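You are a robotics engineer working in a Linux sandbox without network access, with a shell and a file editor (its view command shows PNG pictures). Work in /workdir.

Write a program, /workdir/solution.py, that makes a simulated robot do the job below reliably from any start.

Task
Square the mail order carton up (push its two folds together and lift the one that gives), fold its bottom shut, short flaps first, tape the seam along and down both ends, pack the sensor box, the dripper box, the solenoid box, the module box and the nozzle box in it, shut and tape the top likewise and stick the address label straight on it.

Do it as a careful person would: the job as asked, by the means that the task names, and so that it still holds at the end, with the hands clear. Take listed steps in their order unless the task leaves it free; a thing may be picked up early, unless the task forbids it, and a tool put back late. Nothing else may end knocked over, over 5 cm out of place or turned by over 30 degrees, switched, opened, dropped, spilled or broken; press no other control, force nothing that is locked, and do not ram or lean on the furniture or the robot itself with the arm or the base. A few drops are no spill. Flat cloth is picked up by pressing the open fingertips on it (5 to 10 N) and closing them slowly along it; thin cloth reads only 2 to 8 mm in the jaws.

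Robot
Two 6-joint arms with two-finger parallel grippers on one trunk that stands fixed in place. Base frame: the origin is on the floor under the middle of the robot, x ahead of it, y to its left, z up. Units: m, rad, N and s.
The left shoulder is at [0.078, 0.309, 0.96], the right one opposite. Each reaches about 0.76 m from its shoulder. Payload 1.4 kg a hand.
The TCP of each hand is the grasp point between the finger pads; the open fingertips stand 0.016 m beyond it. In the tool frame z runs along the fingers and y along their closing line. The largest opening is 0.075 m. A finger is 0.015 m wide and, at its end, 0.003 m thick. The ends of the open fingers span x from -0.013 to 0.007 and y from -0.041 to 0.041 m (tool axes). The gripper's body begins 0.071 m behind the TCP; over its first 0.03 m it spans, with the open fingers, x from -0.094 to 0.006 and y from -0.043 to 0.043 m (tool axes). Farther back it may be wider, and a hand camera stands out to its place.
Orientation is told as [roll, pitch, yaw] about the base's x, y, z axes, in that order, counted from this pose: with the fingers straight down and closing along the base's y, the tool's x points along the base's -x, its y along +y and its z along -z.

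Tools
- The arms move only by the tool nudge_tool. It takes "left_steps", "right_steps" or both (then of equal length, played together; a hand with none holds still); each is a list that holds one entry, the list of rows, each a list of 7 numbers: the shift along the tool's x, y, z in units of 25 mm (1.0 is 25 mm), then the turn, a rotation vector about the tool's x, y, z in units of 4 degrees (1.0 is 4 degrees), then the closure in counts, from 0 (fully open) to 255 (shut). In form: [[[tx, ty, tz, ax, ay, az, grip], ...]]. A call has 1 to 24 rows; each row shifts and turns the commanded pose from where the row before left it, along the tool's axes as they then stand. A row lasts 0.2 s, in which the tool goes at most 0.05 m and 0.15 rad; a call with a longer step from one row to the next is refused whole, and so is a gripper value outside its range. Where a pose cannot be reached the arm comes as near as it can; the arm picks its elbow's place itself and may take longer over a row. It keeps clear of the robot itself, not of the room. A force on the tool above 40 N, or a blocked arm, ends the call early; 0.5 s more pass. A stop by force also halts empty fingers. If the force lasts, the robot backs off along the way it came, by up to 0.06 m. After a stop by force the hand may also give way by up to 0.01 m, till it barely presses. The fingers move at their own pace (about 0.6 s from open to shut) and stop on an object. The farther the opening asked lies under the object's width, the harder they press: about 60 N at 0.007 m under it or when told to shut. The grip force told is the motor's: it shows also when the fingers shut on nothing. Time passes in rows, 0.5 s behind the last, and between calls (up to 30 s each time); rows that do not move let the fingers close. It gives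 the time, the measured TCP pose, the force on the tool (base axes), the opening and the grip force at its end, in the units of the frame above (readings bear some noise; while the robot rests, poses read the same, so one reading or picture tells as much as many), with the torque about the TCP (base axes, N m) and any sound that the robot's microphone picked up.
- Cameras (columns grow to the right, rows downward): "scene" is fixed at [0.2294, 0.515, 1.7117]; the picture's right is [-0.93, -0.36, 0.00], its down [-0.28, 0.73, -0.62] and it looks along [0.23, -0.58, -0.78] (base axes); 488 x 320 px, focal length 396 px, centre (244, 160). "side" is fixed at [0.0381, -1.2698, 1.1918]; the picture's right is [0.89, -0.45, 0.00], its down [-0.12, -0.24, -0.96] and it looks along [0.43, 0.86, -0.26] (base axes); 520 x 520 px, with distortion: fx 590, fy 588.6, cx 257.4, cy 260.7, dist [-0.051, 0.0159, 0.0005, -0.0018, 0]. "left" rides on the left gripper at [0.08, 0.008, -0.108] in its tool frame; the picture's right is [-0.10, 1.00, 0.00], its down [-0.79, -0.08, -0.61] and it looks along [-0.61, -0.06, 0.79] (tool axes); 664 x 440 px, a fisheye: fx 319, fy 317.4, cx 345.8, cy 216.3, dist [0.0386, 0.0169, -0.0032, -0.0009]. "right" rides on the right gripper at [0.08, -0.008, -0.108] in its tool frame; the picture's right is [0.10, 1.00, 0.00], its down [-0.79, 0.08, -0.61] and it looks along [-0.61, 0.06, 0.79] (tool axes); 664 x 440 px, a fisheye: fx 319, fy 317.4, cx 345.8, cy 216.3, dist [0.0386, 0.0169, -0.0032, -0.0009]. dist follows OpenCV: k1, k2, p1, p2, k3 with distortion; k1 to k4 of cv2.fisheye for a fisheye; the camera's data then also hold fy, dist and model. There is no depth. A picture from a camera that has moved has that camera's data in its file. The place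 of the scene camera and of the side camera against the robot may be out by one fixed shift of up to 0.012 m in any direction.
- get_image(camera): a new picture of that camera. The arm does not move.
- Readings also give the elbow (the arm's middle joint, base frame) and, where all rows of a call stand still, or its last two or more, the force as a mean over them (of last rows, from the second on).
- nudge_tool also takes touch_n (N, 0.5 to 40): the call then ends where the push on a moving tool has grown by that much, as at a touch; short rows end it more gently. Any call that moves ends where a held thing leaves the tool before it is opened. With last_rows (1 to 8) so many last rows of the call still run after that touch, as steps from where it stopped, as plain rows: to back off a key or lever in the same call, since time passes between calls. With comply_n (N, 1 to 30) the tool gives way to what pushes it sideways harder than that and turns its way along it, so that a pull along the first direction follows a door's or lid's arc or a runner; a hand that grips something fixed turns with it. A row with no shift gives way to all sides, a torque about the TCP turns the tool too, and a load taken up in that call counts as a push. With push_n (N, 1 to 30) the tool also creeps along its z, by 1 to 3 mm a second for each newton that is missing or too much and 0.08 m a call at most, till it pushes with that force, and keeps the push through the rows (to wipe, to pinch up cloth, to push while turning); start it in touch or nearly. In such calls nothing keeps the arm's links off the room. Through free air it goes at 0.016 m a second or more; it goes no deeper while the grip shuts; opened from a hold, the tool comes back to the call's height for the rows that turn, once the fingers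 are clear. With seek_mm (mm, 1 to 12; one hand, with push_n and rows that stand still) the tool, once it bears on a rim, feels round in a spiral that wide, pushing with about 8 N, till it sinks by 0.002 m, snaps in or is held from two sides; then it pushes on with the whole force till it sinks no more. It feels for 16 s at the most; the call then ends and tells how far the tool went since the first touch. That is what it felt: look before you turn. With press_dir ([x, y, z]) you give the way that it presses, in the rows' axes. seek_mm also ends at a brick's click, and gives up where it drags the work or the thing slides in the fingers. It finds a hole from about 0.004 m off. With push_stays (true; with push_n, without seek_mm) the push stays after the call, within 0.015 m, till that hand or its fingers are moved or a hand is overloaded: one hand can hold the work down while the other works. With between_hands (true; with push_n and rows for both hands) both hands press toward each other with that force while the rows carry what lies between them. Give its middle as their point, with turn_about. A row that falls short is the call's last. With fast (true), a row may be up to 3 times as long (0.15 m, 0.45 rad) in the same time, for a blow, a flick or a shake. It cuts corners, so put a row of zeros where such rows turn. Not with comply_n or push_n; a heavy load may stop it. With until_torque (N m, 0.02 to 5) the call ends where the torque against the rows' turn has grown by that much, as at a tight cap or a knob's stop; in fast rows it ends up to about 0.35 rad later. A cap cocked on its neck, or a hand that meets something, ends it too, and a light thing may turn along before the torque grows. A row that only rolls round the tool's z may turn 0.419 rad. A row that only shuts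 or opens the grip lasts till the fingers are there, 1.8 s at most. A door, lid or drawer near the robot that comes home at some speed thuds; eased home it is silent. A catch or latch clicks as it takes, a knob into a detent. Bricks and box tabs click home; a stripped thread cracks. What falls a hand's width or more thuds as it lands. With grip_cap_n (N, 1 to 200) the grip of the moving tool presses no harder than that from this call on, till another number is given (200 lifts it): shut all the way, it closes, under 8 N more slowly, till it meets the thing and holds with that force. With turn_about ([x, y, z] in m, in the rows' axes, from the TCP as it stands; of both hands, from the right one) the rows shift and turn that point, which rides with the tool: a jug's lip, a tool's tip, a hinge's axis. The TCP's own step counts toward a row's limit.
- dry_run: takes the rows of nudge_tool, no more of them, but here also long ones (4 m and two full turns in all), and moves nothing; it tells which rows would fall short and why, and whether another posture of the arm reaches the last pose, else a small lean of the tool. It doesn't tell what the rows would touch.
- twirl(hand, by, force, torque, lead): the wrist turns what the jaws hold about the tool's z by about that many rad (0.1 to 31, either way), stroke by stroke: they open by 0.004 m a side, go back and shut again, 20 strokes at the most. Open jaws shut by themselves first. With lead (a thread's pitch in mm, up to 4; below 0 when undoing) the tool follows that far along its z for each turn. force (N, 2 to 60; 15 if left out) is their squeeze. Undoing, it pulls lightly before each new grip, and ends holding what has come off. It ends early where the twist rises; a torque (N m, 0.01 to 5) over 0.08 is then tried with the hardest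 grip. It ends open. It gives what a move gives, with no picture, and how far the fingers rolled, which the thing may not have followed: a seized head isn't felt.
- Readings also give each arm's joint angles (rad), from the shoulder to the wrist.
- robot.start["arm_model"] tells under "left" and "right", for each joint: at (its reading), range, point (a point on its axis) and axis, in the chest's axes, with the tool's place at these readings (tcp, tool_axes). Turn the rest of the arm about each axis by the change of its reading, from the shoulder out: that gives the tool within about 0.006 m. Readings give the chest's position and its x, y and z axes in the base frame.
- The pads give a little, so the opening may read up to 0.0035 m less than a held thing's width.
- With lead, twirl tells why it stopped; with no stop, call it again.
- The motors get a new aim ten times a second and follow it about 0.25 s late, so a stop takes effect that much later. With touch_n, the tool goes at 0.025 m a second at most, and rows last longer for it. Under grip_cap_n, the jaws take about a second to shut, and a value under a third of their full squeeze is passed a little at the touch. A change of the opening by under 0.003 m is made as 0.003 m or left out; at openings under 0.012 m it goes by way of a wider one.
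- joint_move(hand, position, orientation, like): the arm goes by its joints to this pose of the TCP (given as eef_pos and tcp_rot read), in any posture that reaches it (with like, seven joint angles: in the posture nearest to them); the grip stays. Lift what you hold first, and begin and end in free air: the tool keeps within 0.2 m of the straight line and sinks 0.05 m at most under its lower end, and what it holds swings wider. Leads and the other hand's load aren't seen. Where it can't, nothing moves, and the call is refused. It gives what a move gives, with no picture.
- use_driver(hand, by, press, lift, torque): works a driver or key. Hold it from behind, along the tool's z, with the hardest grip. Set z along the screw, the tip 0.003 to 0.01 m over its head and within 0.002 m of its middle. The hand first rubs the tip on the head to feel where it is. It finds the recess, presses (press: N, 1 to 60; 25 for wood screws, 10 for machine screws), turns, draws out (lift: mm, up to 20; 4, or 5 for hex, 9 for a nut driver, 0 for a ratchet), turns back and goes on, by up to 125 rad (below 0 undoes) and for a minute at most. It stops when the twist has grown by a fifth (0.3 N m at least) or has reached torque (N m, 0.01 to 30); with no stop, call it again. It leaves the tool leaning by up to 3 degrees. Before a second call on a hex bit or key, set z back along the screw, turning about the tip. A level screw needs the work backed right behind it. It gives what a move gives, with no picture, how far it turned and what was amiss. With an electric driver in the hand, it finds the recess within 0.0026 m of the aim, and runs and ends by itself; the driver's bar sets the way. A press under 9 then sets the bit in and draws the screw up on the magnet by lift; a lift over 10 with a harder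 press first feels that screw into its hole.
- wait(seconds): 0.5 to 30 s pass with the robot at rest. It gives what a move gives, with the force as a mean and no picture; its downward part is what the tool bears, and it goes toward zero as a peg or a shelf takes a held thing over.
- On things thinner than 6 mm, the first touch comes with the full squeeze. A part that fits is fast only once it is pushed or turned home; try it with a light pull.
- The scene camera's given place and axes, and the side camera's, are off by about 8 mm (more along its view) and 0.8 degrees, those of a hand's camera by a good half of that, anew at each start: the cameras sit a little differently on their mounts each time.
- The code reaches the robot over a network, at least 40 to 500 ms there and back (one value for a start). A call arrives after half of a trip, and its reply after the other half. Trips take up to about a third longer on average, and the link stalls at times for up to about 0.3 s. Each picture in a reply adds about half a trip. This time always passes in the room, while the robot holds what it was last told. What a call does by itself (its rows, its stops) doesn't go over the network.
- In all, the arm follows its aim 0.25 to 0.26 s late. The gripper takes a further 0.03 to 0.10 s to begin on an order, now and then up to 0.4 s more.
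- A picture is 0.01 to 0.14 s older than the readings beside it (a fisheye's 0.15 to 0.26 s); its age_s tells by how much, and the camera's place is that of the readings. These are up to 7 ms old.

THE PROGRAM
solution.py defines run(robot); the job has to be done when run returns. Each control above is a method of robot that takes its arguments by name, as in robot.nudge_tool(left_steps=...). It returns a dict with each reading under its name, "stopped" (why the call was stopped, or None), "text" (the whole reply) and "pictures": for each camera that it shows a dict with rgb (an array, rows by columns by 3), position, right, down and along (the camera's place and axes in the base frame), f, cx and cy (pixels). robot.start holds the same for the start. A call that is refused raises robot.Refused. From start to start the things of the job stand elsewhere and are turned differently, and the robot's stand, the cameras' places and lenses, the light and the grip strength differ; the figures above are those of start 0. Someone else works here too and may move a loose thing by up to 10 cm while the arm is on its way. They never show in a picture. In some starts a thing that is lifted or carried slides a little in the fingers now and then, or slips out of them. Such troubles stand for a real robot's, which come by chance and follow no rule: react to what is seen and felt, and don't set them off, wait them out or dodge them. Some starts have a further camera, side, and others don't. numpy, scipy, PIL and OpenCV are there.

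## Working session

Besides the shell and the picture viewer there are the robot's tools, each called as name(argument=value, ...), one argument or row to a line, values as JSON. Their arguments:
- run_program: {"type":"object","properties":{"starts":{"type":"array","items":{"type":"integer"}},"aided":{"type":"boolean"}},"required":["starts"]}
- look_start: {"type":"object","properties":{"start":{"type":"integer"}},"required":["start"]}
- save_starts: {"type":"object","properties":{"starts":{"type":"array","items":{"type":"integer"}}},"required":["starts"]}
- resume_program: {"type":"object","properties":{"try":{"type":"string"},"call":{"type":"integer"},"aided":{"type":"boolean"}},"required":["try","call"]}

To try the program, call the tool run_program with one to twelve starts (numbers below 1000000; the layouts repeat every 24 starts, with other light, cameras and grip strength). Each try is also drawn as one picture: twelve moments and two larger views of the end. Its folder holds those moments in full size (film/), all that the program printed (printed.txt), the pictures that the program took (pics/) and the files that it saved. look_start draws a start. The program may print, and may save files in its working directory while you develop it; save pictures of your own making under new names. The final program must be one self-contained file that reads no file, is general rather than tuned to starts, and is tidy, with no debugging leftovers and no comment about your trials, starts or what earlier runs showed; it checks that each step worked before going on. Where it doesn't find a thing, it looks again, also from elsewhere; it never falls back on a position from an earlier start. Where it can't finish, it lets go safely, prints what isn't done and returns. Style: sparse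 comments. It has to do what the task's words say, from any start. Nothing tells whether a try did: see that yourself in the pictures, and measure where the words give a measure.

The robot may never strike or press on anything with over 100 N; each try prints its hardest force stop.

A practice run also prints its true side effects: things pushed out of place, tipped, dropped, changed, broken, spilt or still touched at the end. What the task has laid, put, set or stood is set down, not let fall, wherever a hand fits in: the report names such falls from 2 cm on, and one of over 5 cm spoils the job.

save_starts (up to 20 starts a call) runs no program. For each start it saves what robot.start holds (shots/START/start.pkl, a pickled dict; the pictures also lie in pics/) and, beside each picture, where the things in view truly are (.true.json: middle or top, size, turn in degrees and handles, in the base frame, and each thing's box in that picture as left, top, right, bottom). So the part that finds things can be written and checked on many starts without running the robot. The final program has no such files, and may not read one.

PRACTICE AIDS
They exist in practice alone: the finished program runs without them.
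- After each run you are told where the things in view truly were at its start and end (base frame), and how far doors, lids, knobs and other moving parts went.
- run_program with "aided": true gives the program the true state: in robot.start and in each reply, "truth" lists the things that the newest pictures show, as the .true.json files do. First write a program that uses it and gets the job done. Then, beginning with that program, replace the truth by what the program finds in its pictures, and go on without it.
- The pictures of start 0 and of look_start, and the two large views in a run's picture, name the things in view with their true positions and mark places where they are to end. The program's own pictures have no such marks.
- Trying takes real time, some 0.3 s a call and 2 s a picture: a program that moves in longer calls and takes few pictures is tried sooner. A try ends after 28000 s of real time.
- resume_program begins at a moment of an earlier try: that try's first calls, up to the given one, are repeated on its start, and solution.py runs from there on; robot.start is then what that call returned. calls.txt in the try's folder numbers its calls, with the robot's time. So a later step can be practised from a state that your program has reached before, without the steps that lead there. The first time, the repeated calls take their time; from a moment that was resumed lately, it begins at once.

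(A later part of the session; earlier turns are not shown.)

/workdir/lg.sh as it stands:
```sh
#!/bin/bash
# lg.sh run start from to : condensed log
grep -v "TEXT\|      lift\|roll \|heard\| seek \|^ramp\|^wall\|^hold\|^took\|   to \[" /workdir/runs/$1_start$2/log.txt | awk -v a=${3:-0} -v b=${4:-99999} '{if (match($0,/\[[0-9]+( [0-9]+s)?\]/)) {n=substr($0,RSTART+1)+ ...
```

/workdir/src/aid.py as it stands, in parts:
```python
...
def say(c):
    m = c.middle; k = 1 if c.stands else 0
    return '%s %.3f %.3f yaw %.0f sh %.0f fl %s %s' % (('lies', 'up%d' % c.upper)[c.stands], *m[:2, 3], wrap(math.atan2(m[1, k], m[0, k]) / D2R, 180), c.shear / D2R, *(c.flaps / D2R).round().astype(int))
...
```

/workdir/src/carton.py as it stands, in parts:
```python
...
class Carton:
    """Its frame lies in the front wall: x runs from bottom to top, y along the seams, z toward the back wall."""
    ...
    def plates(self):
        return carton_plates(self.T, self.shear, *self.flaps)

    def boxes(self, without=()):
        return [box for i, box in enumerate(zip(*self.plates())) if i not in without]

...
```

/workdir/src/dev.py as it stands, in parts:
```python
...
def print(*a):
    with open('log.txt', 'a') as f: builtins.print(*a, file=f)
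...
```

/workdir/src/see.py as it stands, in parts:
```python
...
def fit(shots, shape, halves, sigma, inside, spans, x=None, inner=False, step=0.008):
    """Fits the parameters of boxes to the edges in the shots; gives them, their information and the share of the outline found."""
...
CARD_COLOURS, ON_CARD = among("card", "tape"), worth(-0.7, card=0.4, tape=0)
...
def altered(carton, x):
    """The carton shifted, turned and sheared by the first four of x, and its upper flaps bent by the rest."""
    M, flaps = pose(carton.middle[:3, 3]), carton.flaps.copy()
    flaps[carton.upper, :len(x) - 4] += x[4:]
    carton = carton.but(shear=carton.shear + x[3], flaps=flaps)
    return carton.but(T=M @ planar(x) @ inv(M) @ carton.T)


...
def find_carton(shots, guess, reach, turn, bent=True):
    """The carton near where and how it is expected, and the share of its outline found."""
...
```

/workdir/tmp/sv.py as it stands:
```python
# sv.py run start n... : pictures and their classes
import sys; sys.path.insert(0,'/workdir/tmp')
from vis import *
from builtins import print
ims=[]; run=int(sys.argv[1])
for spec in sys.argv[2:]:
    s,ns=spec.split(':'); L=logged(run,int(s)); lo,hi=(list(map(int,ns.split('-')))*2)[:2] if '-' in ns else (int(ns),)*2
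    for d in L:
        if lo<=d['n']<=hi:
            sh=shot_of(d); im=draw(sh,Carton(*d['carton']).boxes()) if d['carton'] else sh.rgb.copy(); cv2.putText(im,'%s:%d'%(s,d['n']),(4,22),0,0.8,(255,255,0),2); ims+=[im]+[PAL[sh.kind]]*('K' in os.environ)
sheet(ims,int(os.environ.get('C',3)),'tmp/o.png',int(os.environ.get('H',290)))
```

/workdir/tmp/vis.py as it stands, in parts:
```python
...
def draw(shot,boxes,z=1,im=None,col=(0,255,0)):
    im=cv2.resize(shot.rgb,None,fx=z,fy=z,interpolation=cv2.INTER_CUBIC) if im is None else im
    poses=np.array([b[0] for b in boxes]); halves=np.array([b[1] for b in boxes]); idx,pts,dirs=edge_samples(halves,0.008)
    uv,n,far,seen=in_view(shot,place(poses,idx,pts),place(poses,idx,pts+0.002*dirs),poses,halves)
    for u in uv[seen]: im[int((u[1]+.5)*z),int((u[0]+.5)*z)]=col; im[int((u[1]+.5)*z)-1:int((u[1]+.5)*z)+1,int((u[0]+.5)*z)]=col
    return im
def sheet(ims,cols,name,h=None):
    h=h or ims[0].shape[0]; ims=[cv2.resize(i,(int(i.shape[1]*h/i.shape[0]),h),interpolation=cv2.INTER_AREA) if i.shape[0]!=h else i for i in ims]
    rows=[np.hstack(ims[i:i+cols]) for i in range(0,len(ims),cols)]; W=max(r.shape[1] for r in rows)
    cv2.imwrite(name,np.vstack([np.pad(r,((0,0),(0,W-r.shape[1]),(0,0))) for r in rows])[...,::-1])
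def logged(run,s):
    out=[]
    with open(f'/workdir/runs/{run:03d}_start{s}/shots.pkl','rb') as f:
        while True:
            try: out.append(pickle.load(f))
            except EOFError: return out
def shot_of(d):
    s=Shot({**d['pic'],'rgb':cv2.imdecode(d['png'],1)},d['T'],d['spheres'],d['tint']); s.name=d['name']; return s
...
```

```bash
cd /workdir && sed -n 224,234p runs/066_start22/calls.txt | cut -c1-260; sed -n 249,258p runs/066_start22/calls.txt | cut -c1-200; grep -h "^stopped" runs/066_start{18,19,22}/log.txt | sed 's/.*measured one//' ; ls runs/066_start22 | grep -v ck_; for s in 14 17 18 20 23; do echo "--- $s"; grep "      lift\|^pin\|== square\|see lies\|Couldn't sq" runs/066_start$s/log.txt | head -40 | cut -c1-130; done
```

```text
224 362.6 s nudge_tool
225 363.7 s nudge_tool
226 364.7 s nudge_tool
227 365.8 s nudge_tool
228 367.4 s nudge_tool
229 369.1 s nudge_tool
230 371.5 s nudge_tool
231 372.8 s nudge_tool
232 374.1 s nudge_tool
233 375.0 s joint_move
234 375.8 s joint_move
249 400.9 s nudge_tool
250 402.0 s nudge_tool
251 403.0 s nudge_tool
252 404.1 s nudge_tool
253 405.9 s nudge_tool
254 407.6 s nudge_tool
255 410.0 s nudge_tool
256 411.4 s nudge_tool
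257 412.3 s joint_move
258 413.1 s joint_move
 [] [('left', array([-0.96,  1.12, -0.13, -1.92, -0.32, -1.72]), array([-1.6,  1.9,  2.6]))]
 [] [('left', array([-0.96,  1.12, -0.14, -1.89, -0.32, -1.73]), array([-0.5,  1.9,  2.1]))]
 [] [('left', array([-0.96,  1.22, -0.35, -1.79, -0.39, -1.79]), array([-1.4,  1.2,  3. ]))]
 [] [('left', array([-0.78,  1.36, -0.68, -1.59, -0.06, -1.82]), array([ 5.3, -4.4,  0.8])), ('right', array([-0.42,  0.77,  0.16, -1.11, -0.28,  0.13]), array([ 1. , -0.6,  1.6]))]
 [] [('left', array([-0.82,  1.33, -0.48, -1.91, -0.3 , -1.68]), array([ 4.1, -4. , -1.8])), ('right', array([-0.23,  0.64,  0.48, -1.41, -0.01, -1.72]), array([-0.4,  0.7,  5.5]))]
 [] [('left', array([-0.8 ,  1.33, -0.48, -1.91, -0.28, -1.67]), array([ 2.6, -2.8, -1.1])), ('right', array([-0.2 ,  0.61,  0.54, -1.45,  0.05, -1.69]), array([0.1, 0.5, 5.9]))]
 [] [('left', array([-0.96,  1.16, -0.19, -1.83, -0.39, -1.83]), array([-1.5,  1.4,  3.1]))]
 [] [('left', array([-1.1 ,  1.28, -0.49, -1.68, -0.35,  1.31]), array([-2. ,  1.4,  2.8]))]
 [] [('left', array([-0.95,  1.19, -0.29, -1.79, -0.33, -1.8 ]), array([-0.7,  1. ,  1. ]))]
 [] [('left', array([-0.81,  1.01, -0.21, -2.35,  0.61,  1.55]), array([ 0.6, -0.6,  0.6]))]
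calls.txt
film
film.png
finds.pkl
log.txt
pics
printed.txt
shots.pkl
solution.py
--- 14
  [198] see lies 0.570 -0.276 yaw -9 sh 2 fl [0 0 0 0] [0 0 0 0] | share 0.96 err 0 mm 0.0 deg sh 0 [0 0 0 0]
[198 338s] == square the carton up
pin 0.0025 0.0024 0.006 [-127.  -25.    3.]
      lift 2.0 [-1.  1. -2.] [-0.  0. -0.] [-3.3  2.3  7.9] [ 2.  -6.6 11.6]
      lift 2.0 [-5. -5.  1.] [-1.  0. -0.] [  4.5 -11.3   1.1] [-0.3 -1.  13.7]
      lift 12.0 [-2. -3.  8.] [-0. -1.  1.] [ 0.4 -7.8 -2.5] [-6.2 10.6 20. ]
      lift 25.0 [-6. -1. 10.] [-1. -1.  0.] [-1.6 -6.1 -2.3] [ 0.6 -2.4 13.2]
      lift 40.0 [-4. -6.  8.] [ 1.  0. -0.] [ 4.6 -8.4  0.4] [-4.2  5.9 18.1]
      lift 55.0 [  7. -16.  12.] [ 1.  2. -0.] [ 5. -8.  3.] [ 2.9 -6.4 12.4]
      lift 75.0 [  8. -25.  30.] [ 1.  1. -0.] [ 1.7 -8.5  8.7] [-2.1  4.2 19.4]
      lift 95.0 [ 9.  0. 40.] [1. 1. 1.] [ 3.  -1.9  9.6] [ 0.6  0.6 12.6]
      lift 115.0 [ 0.  1. -5.] [-1.  3. -2.] [ 0.6 -1.5  1.7] [ 0.2 -3.3 12.7]
      lift 127.0 [ 3. -3.  3.] [-0.  3. -3.] [-0.9 -1.4  2.8] [-4.5  6.2 18.5]
      lift 138.0 [  6. -21.   8.] [ 0.  3. -1.] [-1.7 -5.8  5.4] [-4.   2.9 14. ]
  [233] see lies 0.598 -0.189 yaw -12 sh 38 fl [0 0 0 0] [0 0 0 0] | share 0.87 err 1 mm 0.0 deg sh -1 [0 0 0 0]
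[233 404s] == square the carton up
pin 0.0027 0.0023 0.006 [-126.  -27.    3.]
      lift 2.0 [ 2. -2. -1.] [-1.  1. -0.] [-1.2  1.3  6.1] [ 3.1 -6.6 11.8]
      lift 2.0 [-10.   3.   0.] [-1.  0.  1.] [ 4.9 -7.8 -1.1] [ 2.9 -4.3 10.6]
      lift 12.0 [-17.  34.  14.] [-2. -1. -1.] [ 5.2 -5.7 -2.8] [-6.   8.1 19.8]
      lift 25.0 [-16.  27.  13.] [-1. -1.  1.] [ 6.  -5.1 -2. ] [ 2.  -3.6 11.7]
      lift 40.0 [-10.  18.   6.] [-1. -1.  0.] [ 6.4 -5.  -2.3] [-5.1  5.9 18.8]
      lift 55.0 [-7.  6.  0.] [-1. -0.  0.] [ 6.2 -5.4 -2.2] [ 4.3 -4.8 10.9]
      lift 75.0 [-2. -2. -1.] [-1. -0. -0.] [ 5.1 -4.2 -1.6] [-4.9  4.2 18.6]
      lift 95.0 [  3. -12.  -5.] [-2.  1. -1.] [ 6.  -6.4 -0.8] [ 3.5 -4.7 11.1]
      lift 115.0 [ 13. -32.  -4.] [-0. -0. -1.] [-1.2 -6.9  4.6] [-4.2  3.6 18.9]
      lift 127.0 [ 13. -23.   2.] [-1.  1. -1.] [-2.6 -7.7  4.7] [ 3.5 -6.8 12.1]
      lift 138.0 [ 10. -21.  10.] [-0. -0. -0.] [-5.4 -6.6  7. ] [-3.7  3.4 19.4]
  [268] see lies 0.617 -0.124 yaw -14 sh 92 fl [ 0 -1  0  1] [0 0 0 0] | share 0.81 err 1 mm 0.4 deg sh 0 [ 0  1  0 -1]
  [550] see lies 0.478 -0.310 yaw 86 sh 90 fl [101 102  90  90] [ 1  0 -1  0] | share 0.91 err 0 mm 0.3 deg sh 1 [-1  0  1  0]
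--- 17
  [183] see lies 0.554 -0.285 yaw -6 sh 2 fl [0 0 0 0] [0 0 0 0] | share 0.98 err 2 mm 0.0 deg sh 0 [0 0 0 0]
[183 319s] == square the carton up
pin 0.0013 0.0029 0.006 [-126.  -27.    2.]
      lift 2.0 [ 1. -3.  0.] [-0. -0. -1.] [-6.   5.9  2.7] [-5.8  4.5 20.1]
      lift 2.0 [-7. -3.  1.] [ 0.  0. -0.] [-0.1 -6.2  0.9] [-0.6 -2.1 12.8]
      lift 12.0 [-19.  46.   7.] [-0. -1.  1.] [ 4.6 -5.9 -2.2] [-2.4  1.7 14.6]
      lift 25.0 [-14.  35.   6.] [ 0.  0. -1.] [ 2.9 -4.3 -1.1] [-8.8  8.6 20.5]
      lift 40.0 [-8. 20.  4.] [-0. -0.  0.] [ 4.5 -6.2 -0.6] [ 0.6 -3.3 13.9]
      lift 55.0 [-3.  9. -1.] [-0.  0. -1.] [ 5.9 -4.9 -1.3] [-7.7  7.7 21.7]
      lift 75.0 [-0.  3. -2.] [-2. -1. -0.] [ 5.8 -3.3 -0.6] [ 1.4 -5.2 11.8]
      lift 95.0 [-2.  3. -2.] [ 0.  0. -1.] [ 6.  -3.1 -1. ] [-7.5  7.9 20.8]
      lift 115.0 [-1.  2. -1.] [-2. -1. -1.] [ 4.7 -2.4 -1.9] [ 1.6 -5.8 12.6]
      lift 127.0 [1. 5. 2.] [ 0.  1. -2.] [-0.6 -0.8  3. ] [-8.5  7.2 21.7]
      lift 138.0 [1. 1. 4.] [ 1. -0.  1.] [ 0.2 -1.1  3.2] [-2.3 -1.9 13.8]
  [218] see lies 0.575 -0.238 yaw -16 sh 2 fl [0 0 0 0] [0 0 0 0] | share 0.83 err 3 mm 0.0 deg sh 0 [0 0 0 0]
  [223] see lies 0.575 -0.238 yaw -16 sh 2 fl [0 0 0 0] [0 0 0 0] | share 0.70 err 1 mm 0.2 deg sh 0 [0 0 0 0]
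  [239] see lies 0.545 -0.341 yaw -15 sh 2 fl [0 0 0 0] [0 0 0 0] | share 0.98 err 0 mm 0.1 deg sh 0 [0 0 0 0]
  [254] see lies 0.554 -0.309 yaw -15 sh 2 fl [0 0 0 0] [0 0 0 0] | share 0.97 err 1 mm 0.1 deg sh 0 [0 0 0 0]
[254 437s] == square the carton up
pin 0.0016 0.0027 0.006 [-126.  -26.    3.]
      lift 2.0 [-0.  1. -1.] [-2.  3.  2.] [ 0.6 -0.8  5. ] [ 2.  -4.6 10.6]
      lift 2.0 [-7. -4.  1.] [-1.  7.  0.] [ 0.1 -9.8  3.2] [-5.9  6.  20.5]
      lift 12.0 [-7. -3. -3.] [-2.  6.  2.] [  0.5 -12.1  -2.6] [ 0.5 -2.1 12.6]
      lift 25.0 [-6.  1. -1.] [-1.  5.  1.] [ 2.5 -8.9 -3.1] [-5.8  9.2 20.6]
      lift 40.0 [-3. -1.  3.] [ 0.  6. -0.] [ 3.2 -7.6 -0.1] [-6.1  8.1 20. ]
      lift 55.0 [-2. -6. -1.] [1. 6. 3.] [ 3.  -7.5  0.6] [ 1.6 -4.  10.8]
      lift 75.0 [ 1. -9. -3.] [ 0.  5. -1.] [ 3.8 -5.4  0.1] [-3.   4.1 18. ]
      lift 95.0 [  1. -10.  -3.] [2. 6. 2.] [ 5.3 -5.8 -0.6] [ 0.7 -1.3 11.3]
      lift 115.0 [-0. -8. -1.] [0. 5. 2.] [-0.8 -1.2  3.8] [ 3.4 -4.6 10.7]
      lift 127.0 [ 2. -6. -0.] [ 0.  6. -1.] [ 1.  -2.5  2.2] [-3.1  3.  19.5]
      lift 138.0 [ 2. -6.  1.] [ 0.  6. -1.] [-1.1 -1.7  3.4] [-3.5  3.5 20.6]
  [289] see lies 0.592 -0.224 yaw -15 sh 92 fl [0 0 0 0] [0 0 0 0] | share 0.90 err 2 mm 0.1 deg sh 0 [0 0 0 0]
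  [566] see lies 0.483 -0.320 yaw 90 sh 90 fl [100 102  90  90] [1 0 1 0] | share 0.91 err 0 mm 0.0 deg sh 0 [-1  0 -1  0]
--- 18
  [161] see lies 0.503 -0.270 yaw 13 sh 2 fl [0 0 0 0] [0 0 0 0] | share 0.98 err 1 mm 0.0 deg sh 0 [0 0 0 0]
  [177] see lies 0.532 -0.269 yaw 2 sh 2 fl [0 0 0 0] [0 0 0 0] | share 0.97 err 2 mm 0.2 deg sh 0 [0 0 0 0]
  [194] see lies 0.568 -0.271 yaw -9 sh 2 fl [0 0 0 0] [0 0 0 0] | share 0.95 err 1 mm 0.0 deg sh 0 [0 0 0 0]
[194 295s] == square the carton up
pin 0.0014 0.0048 0.006 [-126.  -27.    4.]
      lift 2.0 [-0.  1. -0.] [-1.  2. -2.] [ 5.2 -4.5  0.2] [ 1.4 -6.7 10.5]
      lift 2.0 [-7. -2.  2.] [-2. -0. -3.] [ 2.9 -7.7  1.9] [-8.4 10.7 21.3]
      lift 12.0 [-26.  46.   3.] [-1. -1.  0.] [ 2.6 -3.5 -2. ] [-3.5  7.  12.9]
      lift 25.0 [-16.  33.   5.] [-2. -1. -1.] [ 0.7 -0.4 -2.4] [-0.2 -1.2 12.5]
      lift 40.0 [-8. 22.  6.] [-2. -0. -3.] [ 6.3 -5.  -0.7] [-6.7  9.5 20.3]
      lift 55.0 [-6. 12.  2.] [-1.  1. -2.] [ 6.3 -4.5 -0.1] [ 1.2 -5.2 11.2]
      lift 75.0 [-0.  1.  1.] [-1.  0. -3.] [ 7.3 -3.9  0.2] [-6.5  6.  20.6]
      lift 95.0 [0. 2. 1.] [-0. -0. -1.] [ 6.9 -2.  -1.2] [-2.6 -0.1 12.3]
      lift 115.0 [-1.  1.  2.] [-0. -0. -1.] [ 0.  -0.3  2. ] [-2.5  0.6 12.3]
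      lift 127.0 [-3.  1. -0.] [-0. -0. -1.] [ 0.1 -0.3  1.8] [-1.7  1.  11.6]
      lift 138.0 [-2. -0.  1.] [-0. -0. -1.] [ 0.  -0.2  1.7] [-2.9  0.3 11.1]
  [229] see lies 0.589 -0.224 yaw -17 sh 2 fl [0 0 0 0] [0 0 0 0] | share 0.97 err 2 mm 0.0 deg sh 0 [0 0 0 0]
  [244] see lies 0.563 -0.305 yaw -18 sh 2 fl [0 0 0 0] [0 0 0 0] | share 0.96 err 1 mm 0.0 deg sh 0 [0 0 0 0]
[244 376s] == square the carton up
pin 0.0029 0.0014 0.006 [-128.  -25.    3.]
Couldn't square the carton up: the left fingertips have missed the lower layer
  [265] see lies 0.570 -0.306 yaw -21 sh 2 fl [0 0 0 0] [0 0 0 0] | share 0.89 err 1 mm 0.3 deg sh 0 [0 0 0 0]
[266 410s] == square the carton up
pin 0.0012 0.0036 0.0075 [-126.  -26.    3.]
      lift 2.0 [-1.  1. -0.] [ 1. -2.  1.] [ 5.  -3.7  0.2] [-6.7  7.  20.1]
      lift 2.0 [-6. -6.  3.] [-1. -1. -0.] [ 1.5 -8.7  2.4] [ 0.1 -3.2 12.9]
      lift 12.0 [-25.  43.  10.] [ 1. -5. -1.] [ 1.3 -0.3 -2.5] [-7.4 12.  20.2]
      lift 25.0 [-17.  29.  12.] [-0. -3. -2.] [ 0.1 -0.9 -2.7] [ 3.6 -5.8 10.7]
      lift 40.0 [-10.  21.  10.] [ 1. -4. -3.] [-0.1 -1.9 -2.5] [-5.5  7.8 18.9]
      lift 55.0 [-6.  8.  5.] [ 3. -3. -1.] [ 5.1 -3.3 -0.3] [-0.7  0.7 10.9]
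      lift 75.0 [1. 1. 5.] [ 3. -3. -0.] [ 5.5 -3.  -0.5] [ 0.6 -1.2  9.9]
      lift 95.0 [-1.  0. -1.] [ 3. -3. -0.] [-6.1  1.3 -0.6] [-0.3 -0.8 11.5]
      lift 115.0 [-2.  2. -1.] [ 3. -3. -0.] [-6.3  0.8  0.9] [-0.9 -2.3 11. ]
      lift 127.0 [-3.  1. -4.] [ 3. -3. -0.] [-7.1  1.   0.6] [-0.4 -1.1 12.1]
      lift 138.0 [-2.  1. -4.] [ 3. -3. -0.] [-6.9 -0.7 -0.1] [-0.5 -1.9 10.8]
  [302] see lies 0.594 -0.290 yaw -24 sh 2 fl [0 0 0 0] [0 0 0 0] | share 0.77 err 3 mm 0.1 deg sh 0 [0 0 0 0]
  [317] see lies 0.570 -0.343 yaw -24 sh 2 fl [0 0 0 0] [0 0 0 0] | share 0.81 err 1 mm 0.0 deg sh 0 [0 0 0 0]
[317 490s] == square the carton up
Couldn't square the carton up: a move was stopped
  [337] see lies 0.570 -0.343 yaw -24 sh 2 fl [0 0 0 0] [0 0 0 0] | share 0.96 err 1 mm 0.1 deg sh 0 [0 0 0 0]
--- 20
  [160] see lies 0.548 -0.292 yaw -11 sh 2 fl [0 0 0 0] [0 0 0 0] | share 0.95 err 0 mm 0.0 deg sh 0 [0 0 0 0]
[160 254s] == square the carton up
pin 0.0011 0.0049 0.006 [-126.  -27.    4.]
      lift 2.0 [ 3. -1. -1.] [0. 0. 1.] [ 1.2 -1.6  7.5] [ 1.7 -5.6 11.9]
      lift 2.0 [-0. -8.  3.] [0. 0. 1.] [ 2.1 -8.4  3.9] [ 0.9 -3.3 12.5]
      lift 12.0 [-10.  -1.  -5.] [1. 1. 0.] [-2.3 -7.8 -3.8] [-2.9  4.3 19.5]
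      lift 25.0 [-18.  29.  -2.] [ 0. -0.  1.] [-0.2  0.4 -3.2] [-1.   3.7 12.3]
      lift 40.0 [-11.  22.  -1.] [1. 1. 1.] [ 4.4 -4.6 -1.3] [ 1.6 -2.9 11.7]
      lift 55.0 [-7. 10. -4.] [0. 0. 1.] [ 4.9 -3.6 -1.3] [ 2.5 -2.7 11.2]
      lift 75.0 [-2. -0. -3.] [ 2.  1. -0.] [ 6.1 -3.2  0.5] [-3.5  4.7 18.1]
      lift 95.0 [-1. -1. -3.] [-2.  3.  1.] [ 5.9 -2.  -0.6] [ 2.1 -4.1 12.2]
      lift 115.0 [-2. -1. -1.] [ 1.  3. -1.] [ 0.2 -0.7  3.5] [-3.9  3.4 18.3]
      lift 127.0 [-2. -1. -2.] [0. 2. 1.] [ 0.  -0.2  2.5] [ 0.7  0.3 11. ]
      lift 138.0 [-3. -2. -3.] [ 1.  3. -0.] [-0.1 -1.6  2.6] [-3.1  3.7 18.5]
  [195] see lies 0.561 -0.287 yaw -11 sh 2 fl [ 0  0  0 -1] [0 0 0 0] | share 0.91 err 0 mm 0.1 deg sh 0 [0 0 0 0]
[195 314s] == square the carton up
pin 0.0022 0.0031 0.006 [-124.  -28.    4.]
      lift 2.0 [ 3. -1.  0.] [ 1. -1. -1.] [ 2.  -0.5  4.5] [-4.6  6.2 19.3]
      lift 2.0 [ -2. -11.   3.] [-0. -3.  1.] [ 0.6 -8.9  5.3] [ 3.  -5.1 11.4]
      lift 12.0 [-2. -6. -2.] [ 1. -2. -2.] [ 0.6 -8.9 -2.5] [-4.1  8.  18.2]
      lift 25.0 [-2. -4. -1.] [ 1. -1. -0.] [  3.6 -10.   -1.1] [ 1.8 -4.3 10.1]
      lift 40.0 [-3. -6. -2.] [ 0. -1. -0.] [ 3.9 -8.5 -0.2] [ 0.3  2.3 10.8]
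      lift 55.0 [  2. -16.  -0.] [ 1. -1. -0.] [ 1.8 -8.3  1.4] [ 1.   2.8 11.6]
      lift 75.0 [ 12. -15.   6.] [ 0.  1. -0.] [ 4.5 -5.7  1.2] [ 1.6 -2.  11.5]
      lift 95.0 [  7. -10.  -1.] [ 2.  2. -0.] [ 6.2 -4.6  0.2] [-4.3  5.6 19.7]
      lift 115.0 [ 5. -7.  1.] [0. 1. 0.] [ 0.5 -1.3  3.4] [ 4.  -4.4 12.5]
      lift 127.0 [ 5. -7.  2.] [ 0.  2. -2.] [ 0.  -1.9  3.3] [-5.   8.  20.5]
      lift 138.0 [ 4. -4.  3.] [1. 1. 0.] [ 0.2 -1.2  3.8] [ 0.7  2.5 12.4]
  [230] see lies 0.588 -0.195 yaw -9 sh 87 fl [ 0  0  0 -1] [0 0 0 0] | share 0.92 err 0 mm 0.1 deg sh 1 [0 0 0 0]
  [498] see lies 0.483 -0.308 yaw 88 sh 88 fl [ 79 111  90  90] [1 0 1 0] | share 0.85 err 1 mm 0.0 deg sh 1 [ 0  0 11 18]
--- 23
  [179] see lies 0.403 -0.304 yaw 18 sh 2 fl [0 0 0 0] [0 0 0 0] | share 0.94 err 1 mm 0.0 deg sh 0 [0 0 0 0]
  [197] see lies 0.549 -0.278 yaw -9 sh 2 fl [0 0 0 0] [0 0 0 0] | share 0.96 err 1 mm 0.1 deg sh 0 [0 0 0 0]
[197 331s] == square the carton up
pin 0.0007 0.0034 0.006 [-127.  -23.    2.]
      lift 2.0 [-3.  3. -2.] [-1.  1. -3.] [-3.3  4.9  4. ] [-2.5  1.4 18.3]
      lift 2.0 [-5. -5.  2.] [-1.  1. -2.] [ 2.4 -9.4  0.8] [-5.2  6.  19.9]
      lift 12.0 [-4. -2. -1.] [-0. -1.  1.] [  3.4 -12.4  -2.8] [-2.1  2.3 13.4]
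      lift 25.0 [-4.  1.  5.] [-1. -1. -1.] [  3.6 -10.1  -2. ] [-3.6  5.3 18.3]
      lift 40.0 [-1. -1.  3.] [ 0. -1.  1.] [  3.1 -10.3  -0.5] [-2.4  5.9 13.7]
      lift 55.0 [ 1. -5.  1.] [ 1. -0.  1.] [ 5.2 -8.1 -1.8] [-0.4 -0.7 12.9]
      lift 75.0 [  5. -10.  -3.] [ 1. -0.  1.] [ 4.5 -6.5 -0.9] [-0.6 -3.6 12. ]
      lift 95.0 [ 6. -7. -2.] [ 1. -0.  1.] [ 5.5 -5.5 -1.5] [ 0.6 -3.3 11.3]
      lift 115.0 [ 6. -4.  2.] [ 1. -0.  1.] [ 4.6 -4.3 -0.8] [ 0.7 -3.4 11.6]
      lift 127.0 [ 6. -5.  3.] [ 1. -0.  1.] [-0.6 -2.   2.4] [-0.1 -3.8 12.5]
      lift 138.0 [  7. -20.  17.] [2. 1. 1.] [ -6.3 -10.6  10.4] [-0.8 -3.2 13.3]
  [232] see lies 0.570 -0.210 yaw -10 sh 82 fl [0 0 0 0] [0 0 0 0] | share 0.91 err 2 mm 0.0 deg sh 0 [0 0 0 0]
  [512] see lies 0.486 -0.302 yaw -89 sh 88 fl [90 90 90 90] [0 0 1 0] | share 0.83 err 1 mm 0.2 deg sh 0 [ 0  0 -1  0]
  [565] see lies 0.453 -0.252 yaw -88 sh 88 fl [90 86 90 90] [1 0 1 0] | share 0.73 err 86 mm 180.0 deg sh 5 [-1  0 -1  0] BAD
  [582] see lies 0.454 -0.295 yaw -87 sh 88 fl [90 90 90 90] [1 0 0 0] | share 0.00 err 210 mm 93.2 deg sh 5 [128 141   0 141] BAD
  [587] see lies 0.454 -0.295 yaw -87 sh 88 fl [90 90 90 90] [1 0 0 0] | share 0.01 err 208 mm 99.7 deg sh 5 [119 138 135 132] BAD
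  [592] see lies 0.454 -0.295 yaw -87 sh 88 fl [90 90 90 90] [1 0 0 0] | share 0.00 err 178 mm 108.5 deg sh 5 [134 141 141 132] BA
  [597] see lies 0.454 -0.295 yaw -87 sh 88 fl [90 90 90 90] [1 0 0 0] | share 0.84 err 1 mm 180.0 deg sh 0 [-1  0  0  0] BAD
  [603] see lies 0.454 -0.295 yaw -87 sh 88 fl [90 90 90 90] [1 0 0 0] | share 0.90 err 1 mm 180.0 deg sh -0 [-1  0  0  0] BAD
  [609] see lies 0.454 -0.295 yaw -87 sh 88 fl [90 90 90 90] [1 0 0 0] | share 0.89 err 2 mm 180.0 deg sh -1 [-1  0  0  0] BAD
  [615] see lies 0.454 -0.295 yaw -87 sh 88 fl [90 90 90 90] [1 0 0 0] | share 0.88 err 2 mm 180.0 deg sh -1 [-1  0  0  0] BAD
  [621] see lies 0.454 -0.295 yaw -87 sh 88 fl [90 90 90 90] [1 0 0 0] | share 0.89 err 1 mm 180.0 deg sh -1 [-1  0  0  0] BAD
  [627] see lies 0.454 -0.295 yaw -87 sh 88 fl [90 90 90 90] [1 0 0 0] | share 0.88 err 1 mm 180.0 deg sh -1 [-1  0  0  0] BAD
  [633] see lies 0.454 -0.295 yaw -87 sh 88 fl [90 90 90 90] [1 0 0 0] | share 0.87 err 1 mm 180.0 deg sh -1 [-1  0  0  0] BAD
  [639] see lies 0.454 -0.295 yaw -87 sh 88 fl [90 90 90 90] [1 0 0 0] | share 0.86 err 1 mm 180.0 deg sh -0 [-1  0  0  0] BAD
```

```bash
cd /workdir && for s in 18 19 22; do echo "--- $s"; grep -n "^stopped\|== square\|^pin\|tight" runs/066_start$s/log.txt | sed 's/the force on.*measured one//' | cut -c1-220; done; sed -n 318,332p runs/066_start18/calls.txt;  grep -A3 "the carton up" runs/066_start13/log.txt | head; ./lg.sh 066 13 150 330 | head -70
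```

```text
--- 18
51:[194 295s] == square the carton up
54:pin 0.0014 0.0048 0.006 [-126.  -27.    4.]
71:[244 376s] == square the carton up
74:pin 0.0029 0.0014 0.006 [-128.  -25.    3.]
78:[266 410s] == square the carton up
81:pin 0.0012 0.0036 0.0075 [-126.  -26.    3.]
99:[317 490s] == square the carton up
104:stopped: stopped in row 7 (left hand):  [] [('left', array([-0.96,  1.12, -0.13, -1.92, -0.32, -1.72]), array([-1.6,  1.9,  2.6]))]
108:[338 524s] == square the carton up
111:stopped: stopped in row 7 (left hand):  [] [('left', array([-0.96,  1.12, -0.14, -1.89, -0.32, -1.73]), array([-0.5,  1.9,  2.1]))]
115:[358 552s] == square the carton up
118:pin 0.0026 -0.0006 0.0075 [-129.  -25.    0.]
122:[376 581s] == square the carton up
125:pin 0.0019 0.0114 0.009 [-123.  -26.   12.]
129:[397 612s] == square the carton up
132:stopped: stopped in row 5 (left hand):  [] [('left', array([-0.96,  1.22, -0.35, -1.79, -0.39, -1.79]), array([-1.4,  1.2,  3. ]))]
136:[418 642s] == square the carton up
139:pin 0.0017 0.0094 0.0075 [-125.  -30.    9.]
143:[439 673s] == square the carton up
146:pin 0.001 0.0022 0.006 [-126.  -24.    1.]
163:stopped: stopped in row 20 (right hand):  [] [('left', array([-0.78,  1.36, -0.68, -1.59, -0.06, -1.82]), array([ 5.3, -4.4,  0.8])), ('right', array([-0.42,  0.77,  0.16, -1.11, -0.28,  0.13]), array([ 1. , -0.6,  1
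170:stopped: stopped in row 12 (right hand):  [] [('left', array([-0.82,  1.33, -0.48, -1.91, -0.3 , -1.68]), array([ 4.1, -4. , -1.8])), ('right', array([-0.23,  0.64,  0.48, -1.41, -0.01, -1.72]), array([-0.4,  0.7,  5
177:stopped: stopped in row 8 (right hand):  [] [('left', array([-0.8 ,  1.33, -0.48, -1.91, -0.28, -1.67]), array([ 2.6, -2.8, -1.1])), ('right', array([-0.2 ,  0.61,  0.54, -1.45,  0.05, -1.69]), array([0.1, 0.5, 5.9])
--- 19
56:[198 324s] == square the carton up
59:pin 0.0016 0.0032 0.006 [-127.  -27.    3.]
76:[249 417s] == square the carton up
79:pin 0.0031 0.0007 0.006 [-128.  -25.    2.]
83:[271 455s] == square the carton up
88:stopped: stopped in row 5 (left hand):  [] [('left', array([-0.96,  1.16, -0.19, -1.83, -0.39, -1.83]), array([-1.5,  1.4,  3.1]))]
92:[293 492s] == square the carton up
95:pin 0.0011 0.0039 0.0075 [-129.  -28.    3.]
187:   tight sliding the carton left 0.45 0.09
--- 22
54:[197 319s] == square the carton up
57:pin 0.0023 -0.0001 0.006 [-131.  -24.    1.]
61:[218 352s] == square the carton up
64:pin 0.0021 0.0071 0.0075 [-127.  -28.    7.]
67:stopped: stopped in row 3 (left hand):  [] [('left', array([-1.1 ,  1.28, -0.49, -1.68, -0.35,  1.31]), array([-2. ,  1.4,  2.8]))]
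71:[242 386s] == square the carton up
74:stopped: stopped in row 4 (left hand):  [] [('left', array([-0.95,  1.19, -0.29, -1.79, -0.33, -1.8 ]), array([-0.7,  1. ,  1. ]))]
90:[316 523s] == square the carton up
91:   tight holding the lower layer left 0.05 0.03
92:   tight lifting the fold right -0.13 -0.03
96:pin 0.002 0.0029 0.0075 [-130.  -29.    3.]
109:[348 574s] == square the carton up
112:pin 0.0025 0.0034 0.0075 [-127.  -24.    4.]
125:[383 631s] == square the carton up
128:pin 0.003 0.0018 0.0075 [-128.  -27.    3.]
141:[418 688s] == square the carton up
144:pin 0.0016 0.0039 0.0075 [-128.  -27.    4.]
157:[453 747s] == square the carton up
160:pin 0.0027 0.003 0.0075 [-128.  -27.    4.]
177:stopped: stopped in row 5 (left hand): the held thing left the tool; the commanded pose is now the measured one [] [('left', array([-0.81,  1.01, -0.21, -2.35,  0.61,  1.55]), array([ 0.6, -0.6,  0.6]))]
182:   tight standing the carton up left -9.56 -0.11
187:   tight standing the carton up left -9.56 -0.11
192:   tight standing the carton up left -9.56 -0.11
197:   tight standing the carton up left -9.56 -0.11
202:   tight standing the carton up left -9.56 -0.11
207:   tight standing the carton up left -9.56 -0.11
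212:   tight standing the carton up left -9.56 -0.11
217:   tight standing the carton up left -9.56 -0.11
222:   tight standing the carton up left -9.56 -0.11
318 494.5 s nudge_tool
319 499.9 s nudge_tool
320 504.1 s nudge_tool
321 504.2 s get_image
322 504.3 s get_image
323 504.4 s get_image
324 506.3 s nudge_tool
325 507.3 s nudge_tool
326 508.2 s nudge_tool
327 509.2 s nudge_tool
328 511.2 s nudge_tool
329 512.0 s joint_move
330 512.8 s joint_move
331 514.8 s nudge_tool
332 516.7 s nudge_tool
 [159] see lies 0.475 -0.241 yaw -0 sh 2 | 0.96 err 0 mm 0.1 deg sh 0
[159 285s] == push the flat carton into reach
flat [ 0.475 -0.156] -0.04 0.06 -16.0
 [162] confirm lies 0.476 -0.241 yaw -0 sh 2 | 0.61 err 1 mm 0.0 deg sh 0 [0 0 0 0] BAD
 [174] see lies 0.474 -0.250 yaw 0 sh 2 | 0.96 err 1 mm 0.2 deg sh 0
[174 306s] == push the flat carton into reach
flat [ 0.473 -0.165] -0.02 0.07 -16.0
 [177] confirm lies 0.474 -0.250 yaw 0 sh 2 | 0.67 err 1 mm 0.1 deg sh 0
 [189] see lies 0.474 -0.258 yaw 0 sh 2 | 0.96 err 1 mm 0.0 deg sh 0
[189 325s] == push the flat carton into reach
flat [ 0.475 -0.173] 0.0 0.07 -16.0
 [194] confirm lies 0.474 -0.258 yaw 0 sh 2 | 0.81 err 1 mm 0.1 deg sh 0
 [206] see lies 0.546 -0.265 yaw -19 sh 2 | 0.64 err 1 mm 0.1 deg sh 0 [0 0 0 0] BAD
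[206 357s] == push the flat carton into reach
flat [ 0.516 -0.347] -0.06 0.0 0.0
 tight pushing the flat carton left -13.49
Couldn't push the flat carton into reach: the left arm has no posture for pushing the flat carton
[206 357s] == look things over
 [211] see lies 0.546 -0.265 yaw -19 sh 2 | 0.73 err 3 mm 179.9 deg sh 0 [0 0 0 0] BAD
[212 370s] == push the flat carton into reach
flat [ 0.516 -0.348] -0.06 0.0 0.0
 tight pushing the flat carton left -13.53
Couldn't push the flat carton into reach: the left arm has no posture for pushing the flat carton
[212 370s] == look things over
 [217] see lies 0.546 -0.265 yaw -19 sh 2 | 0.70 err 4 mm 179.8 deg sh 0 [0 0 0 0] BAD
[218 375s] == push the flat carton into reach
flat [ 0.516 -0.349] -0.06 0.0 0.0
 tight pushing the flat carton left -13.58
Couldn't push the flat carton into reach: the left arm has no posture for pushing the flat carton
[218 375s] == look things over
 [223] see lies 0.546 -0.265 yaw -19 sh 2 | 0.79 err 5 mm 179.7 deg sh 0 [0 0 0 0] BAD
[224 380s] == push the flat carton into reach
flat [ 0.516 -0.349] -0.06 0.0 0.0
 tight pushing the flat carton left -13.59
Couldn't push the flat carton into reach: the left arm has no posture for pushing the flat carton
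[224 380s] == look things over
 [229] see lies 0.546 -0.265 yaw -19 sh 2 | 0.76 err 6 mm 179.7 deg sh 0 [0 0 0 0] BAD
[230 384s] == push the flat carton into reach
flat [ 0.516 -0.351] -0.06 0.0 0.0
 tight pushing the flat carton left -13.63
Couldn't push the flat carton into reach: the left arm has no posture for pushing the flat carton
[230 384s] == look things over
 [235] see lies 0.546 -0.265 yaw -19 sh 2 | 0.67 err 4 mm 179.9 deg sh 0 [0 0 0 0] BAD
Gave up trying to push the flat carton into reach
[236 389s] == put the tape gun back
move gun [ 0.512 -0.514] 11.091271183210129 tilt 29. askew [0. 0. 0.] 2.0 2.0
 [242] glance gun [ 0.419 -0.66 0.769] | 0.98 err 2 mm 1 deg moved 2
gun gap 0.0219
 [247] gun held gun off [-4. 2. 1.]
[259 426s] == draw back
[259 426s] == draw back
[260 431s] == draw back
[260 431s] == draw back
Not done: shutting and taping the bottom, packing the module box, packing the nozzle box, packing the sensor box, packing the dripper box, packing the solenoid box, shutt
END t 431 cpu 30 taped 0 packed 0 gun 1 label 0
```

```bash
cd /workdir && grep -n "\[20[0-9]\]\|\[21[01]\]" runs/066_start13/log.txt | cut -c1-200; C=3 H=330 python3 tmp/sv.py 66 13:202-211
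```

```text
52:  [206] see lies 0.546 -0.265 yaw -19 sh 2 fl [0 0 0 0] [0 0 0 0] | share 0.64 err 1 mm 0.1 deg sh 0 [0 0 0 0] BAD
58:  [211] see lies 0.546 -0.265 yaw -19 sh 2 fl [0 0 0 0] [0 0 0 0] | share 0.73 err 3 mm 179.9 deg sh 0 [0 0 0 0] BAD
```

View /workdir/tmp/o.png

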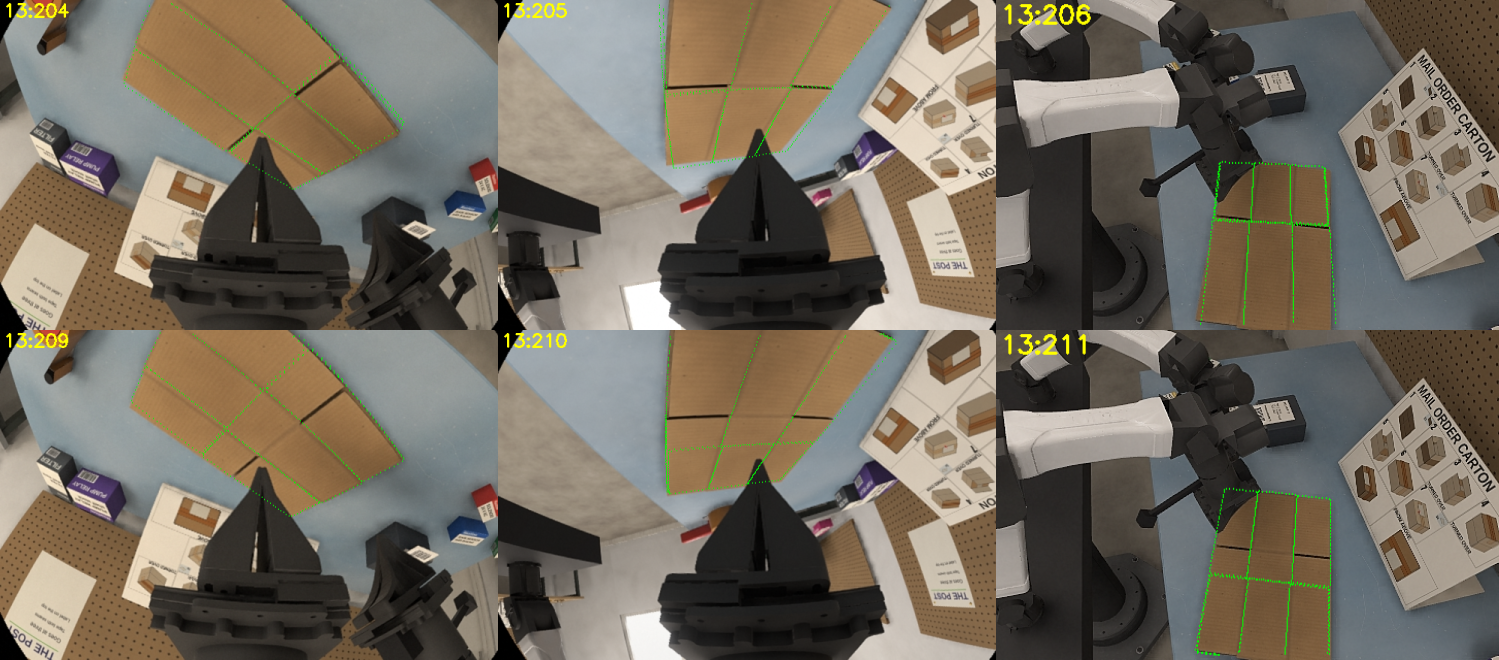

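```bash
cd /workdir && cat > tmp/q6.py <<'E'
import sys; sys.path.insert(0,'/workdir/tmp')
from vis import *
from builtins import print
ims=[]
for s,n in ((13,206),(17,223),(22,299)):
    L=[d for d in logged(66,s) if n-2<=d['n']<=n]; shots=[shot_of(d) for d in L]; g=Carton(*L[-1]['carton'])
    c,sh=find_carton(shots,g,0.05,0.28); halves=c.plates()[1]
    print(say(c),sh,[round(fit([q],lambda x:altered(c,x).plates()[0],halves,[1e-4]*4,CARD_COLOURS,(0.003,))[2],2) for q in shots],[round(fit([q],lambda x:altered(c,x).plates()[0],halves,[1e-4]*4,CARD_COLOURS,(0.005,))[2],2) for q in shots])
    ims+=[draw(q,c.boxes()) for q in shots]
sheet(ims,3,'tmp/o.png',330)
E
python3 tmp/q6.py
```

```text
lies 0.547 -0.265 yaw -19 sh 2 fl [0 0 0 0] [0 0 0 0] 0.6443148688046647 [np.float64(0.95), np.float64(0.01), np.float64(0.95)] [np.float64(0.95), np.float64(0.25), np.float64(0.95)]
lies 0.577 -0.239 yaw -16 sh 2 fl [0 0 0 0] [0 0 0 0] 0.702020202020202 [np.float64(0.94), np.float64(0.08), np.float64(0.96)] [np.float64(0.95), np.float64(0.22), np.float64(0.96)]
lies 0.615 -0.364 yaw -7 sh 2 fl [0 0 0 0] [0 0 0 0] 0.781021897810219 [np.float64(0.37), np.float64(0.91), np.float64(0.95)] [np.float64(0.83), np.float64(0.91), np.float64(0.95)]
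```

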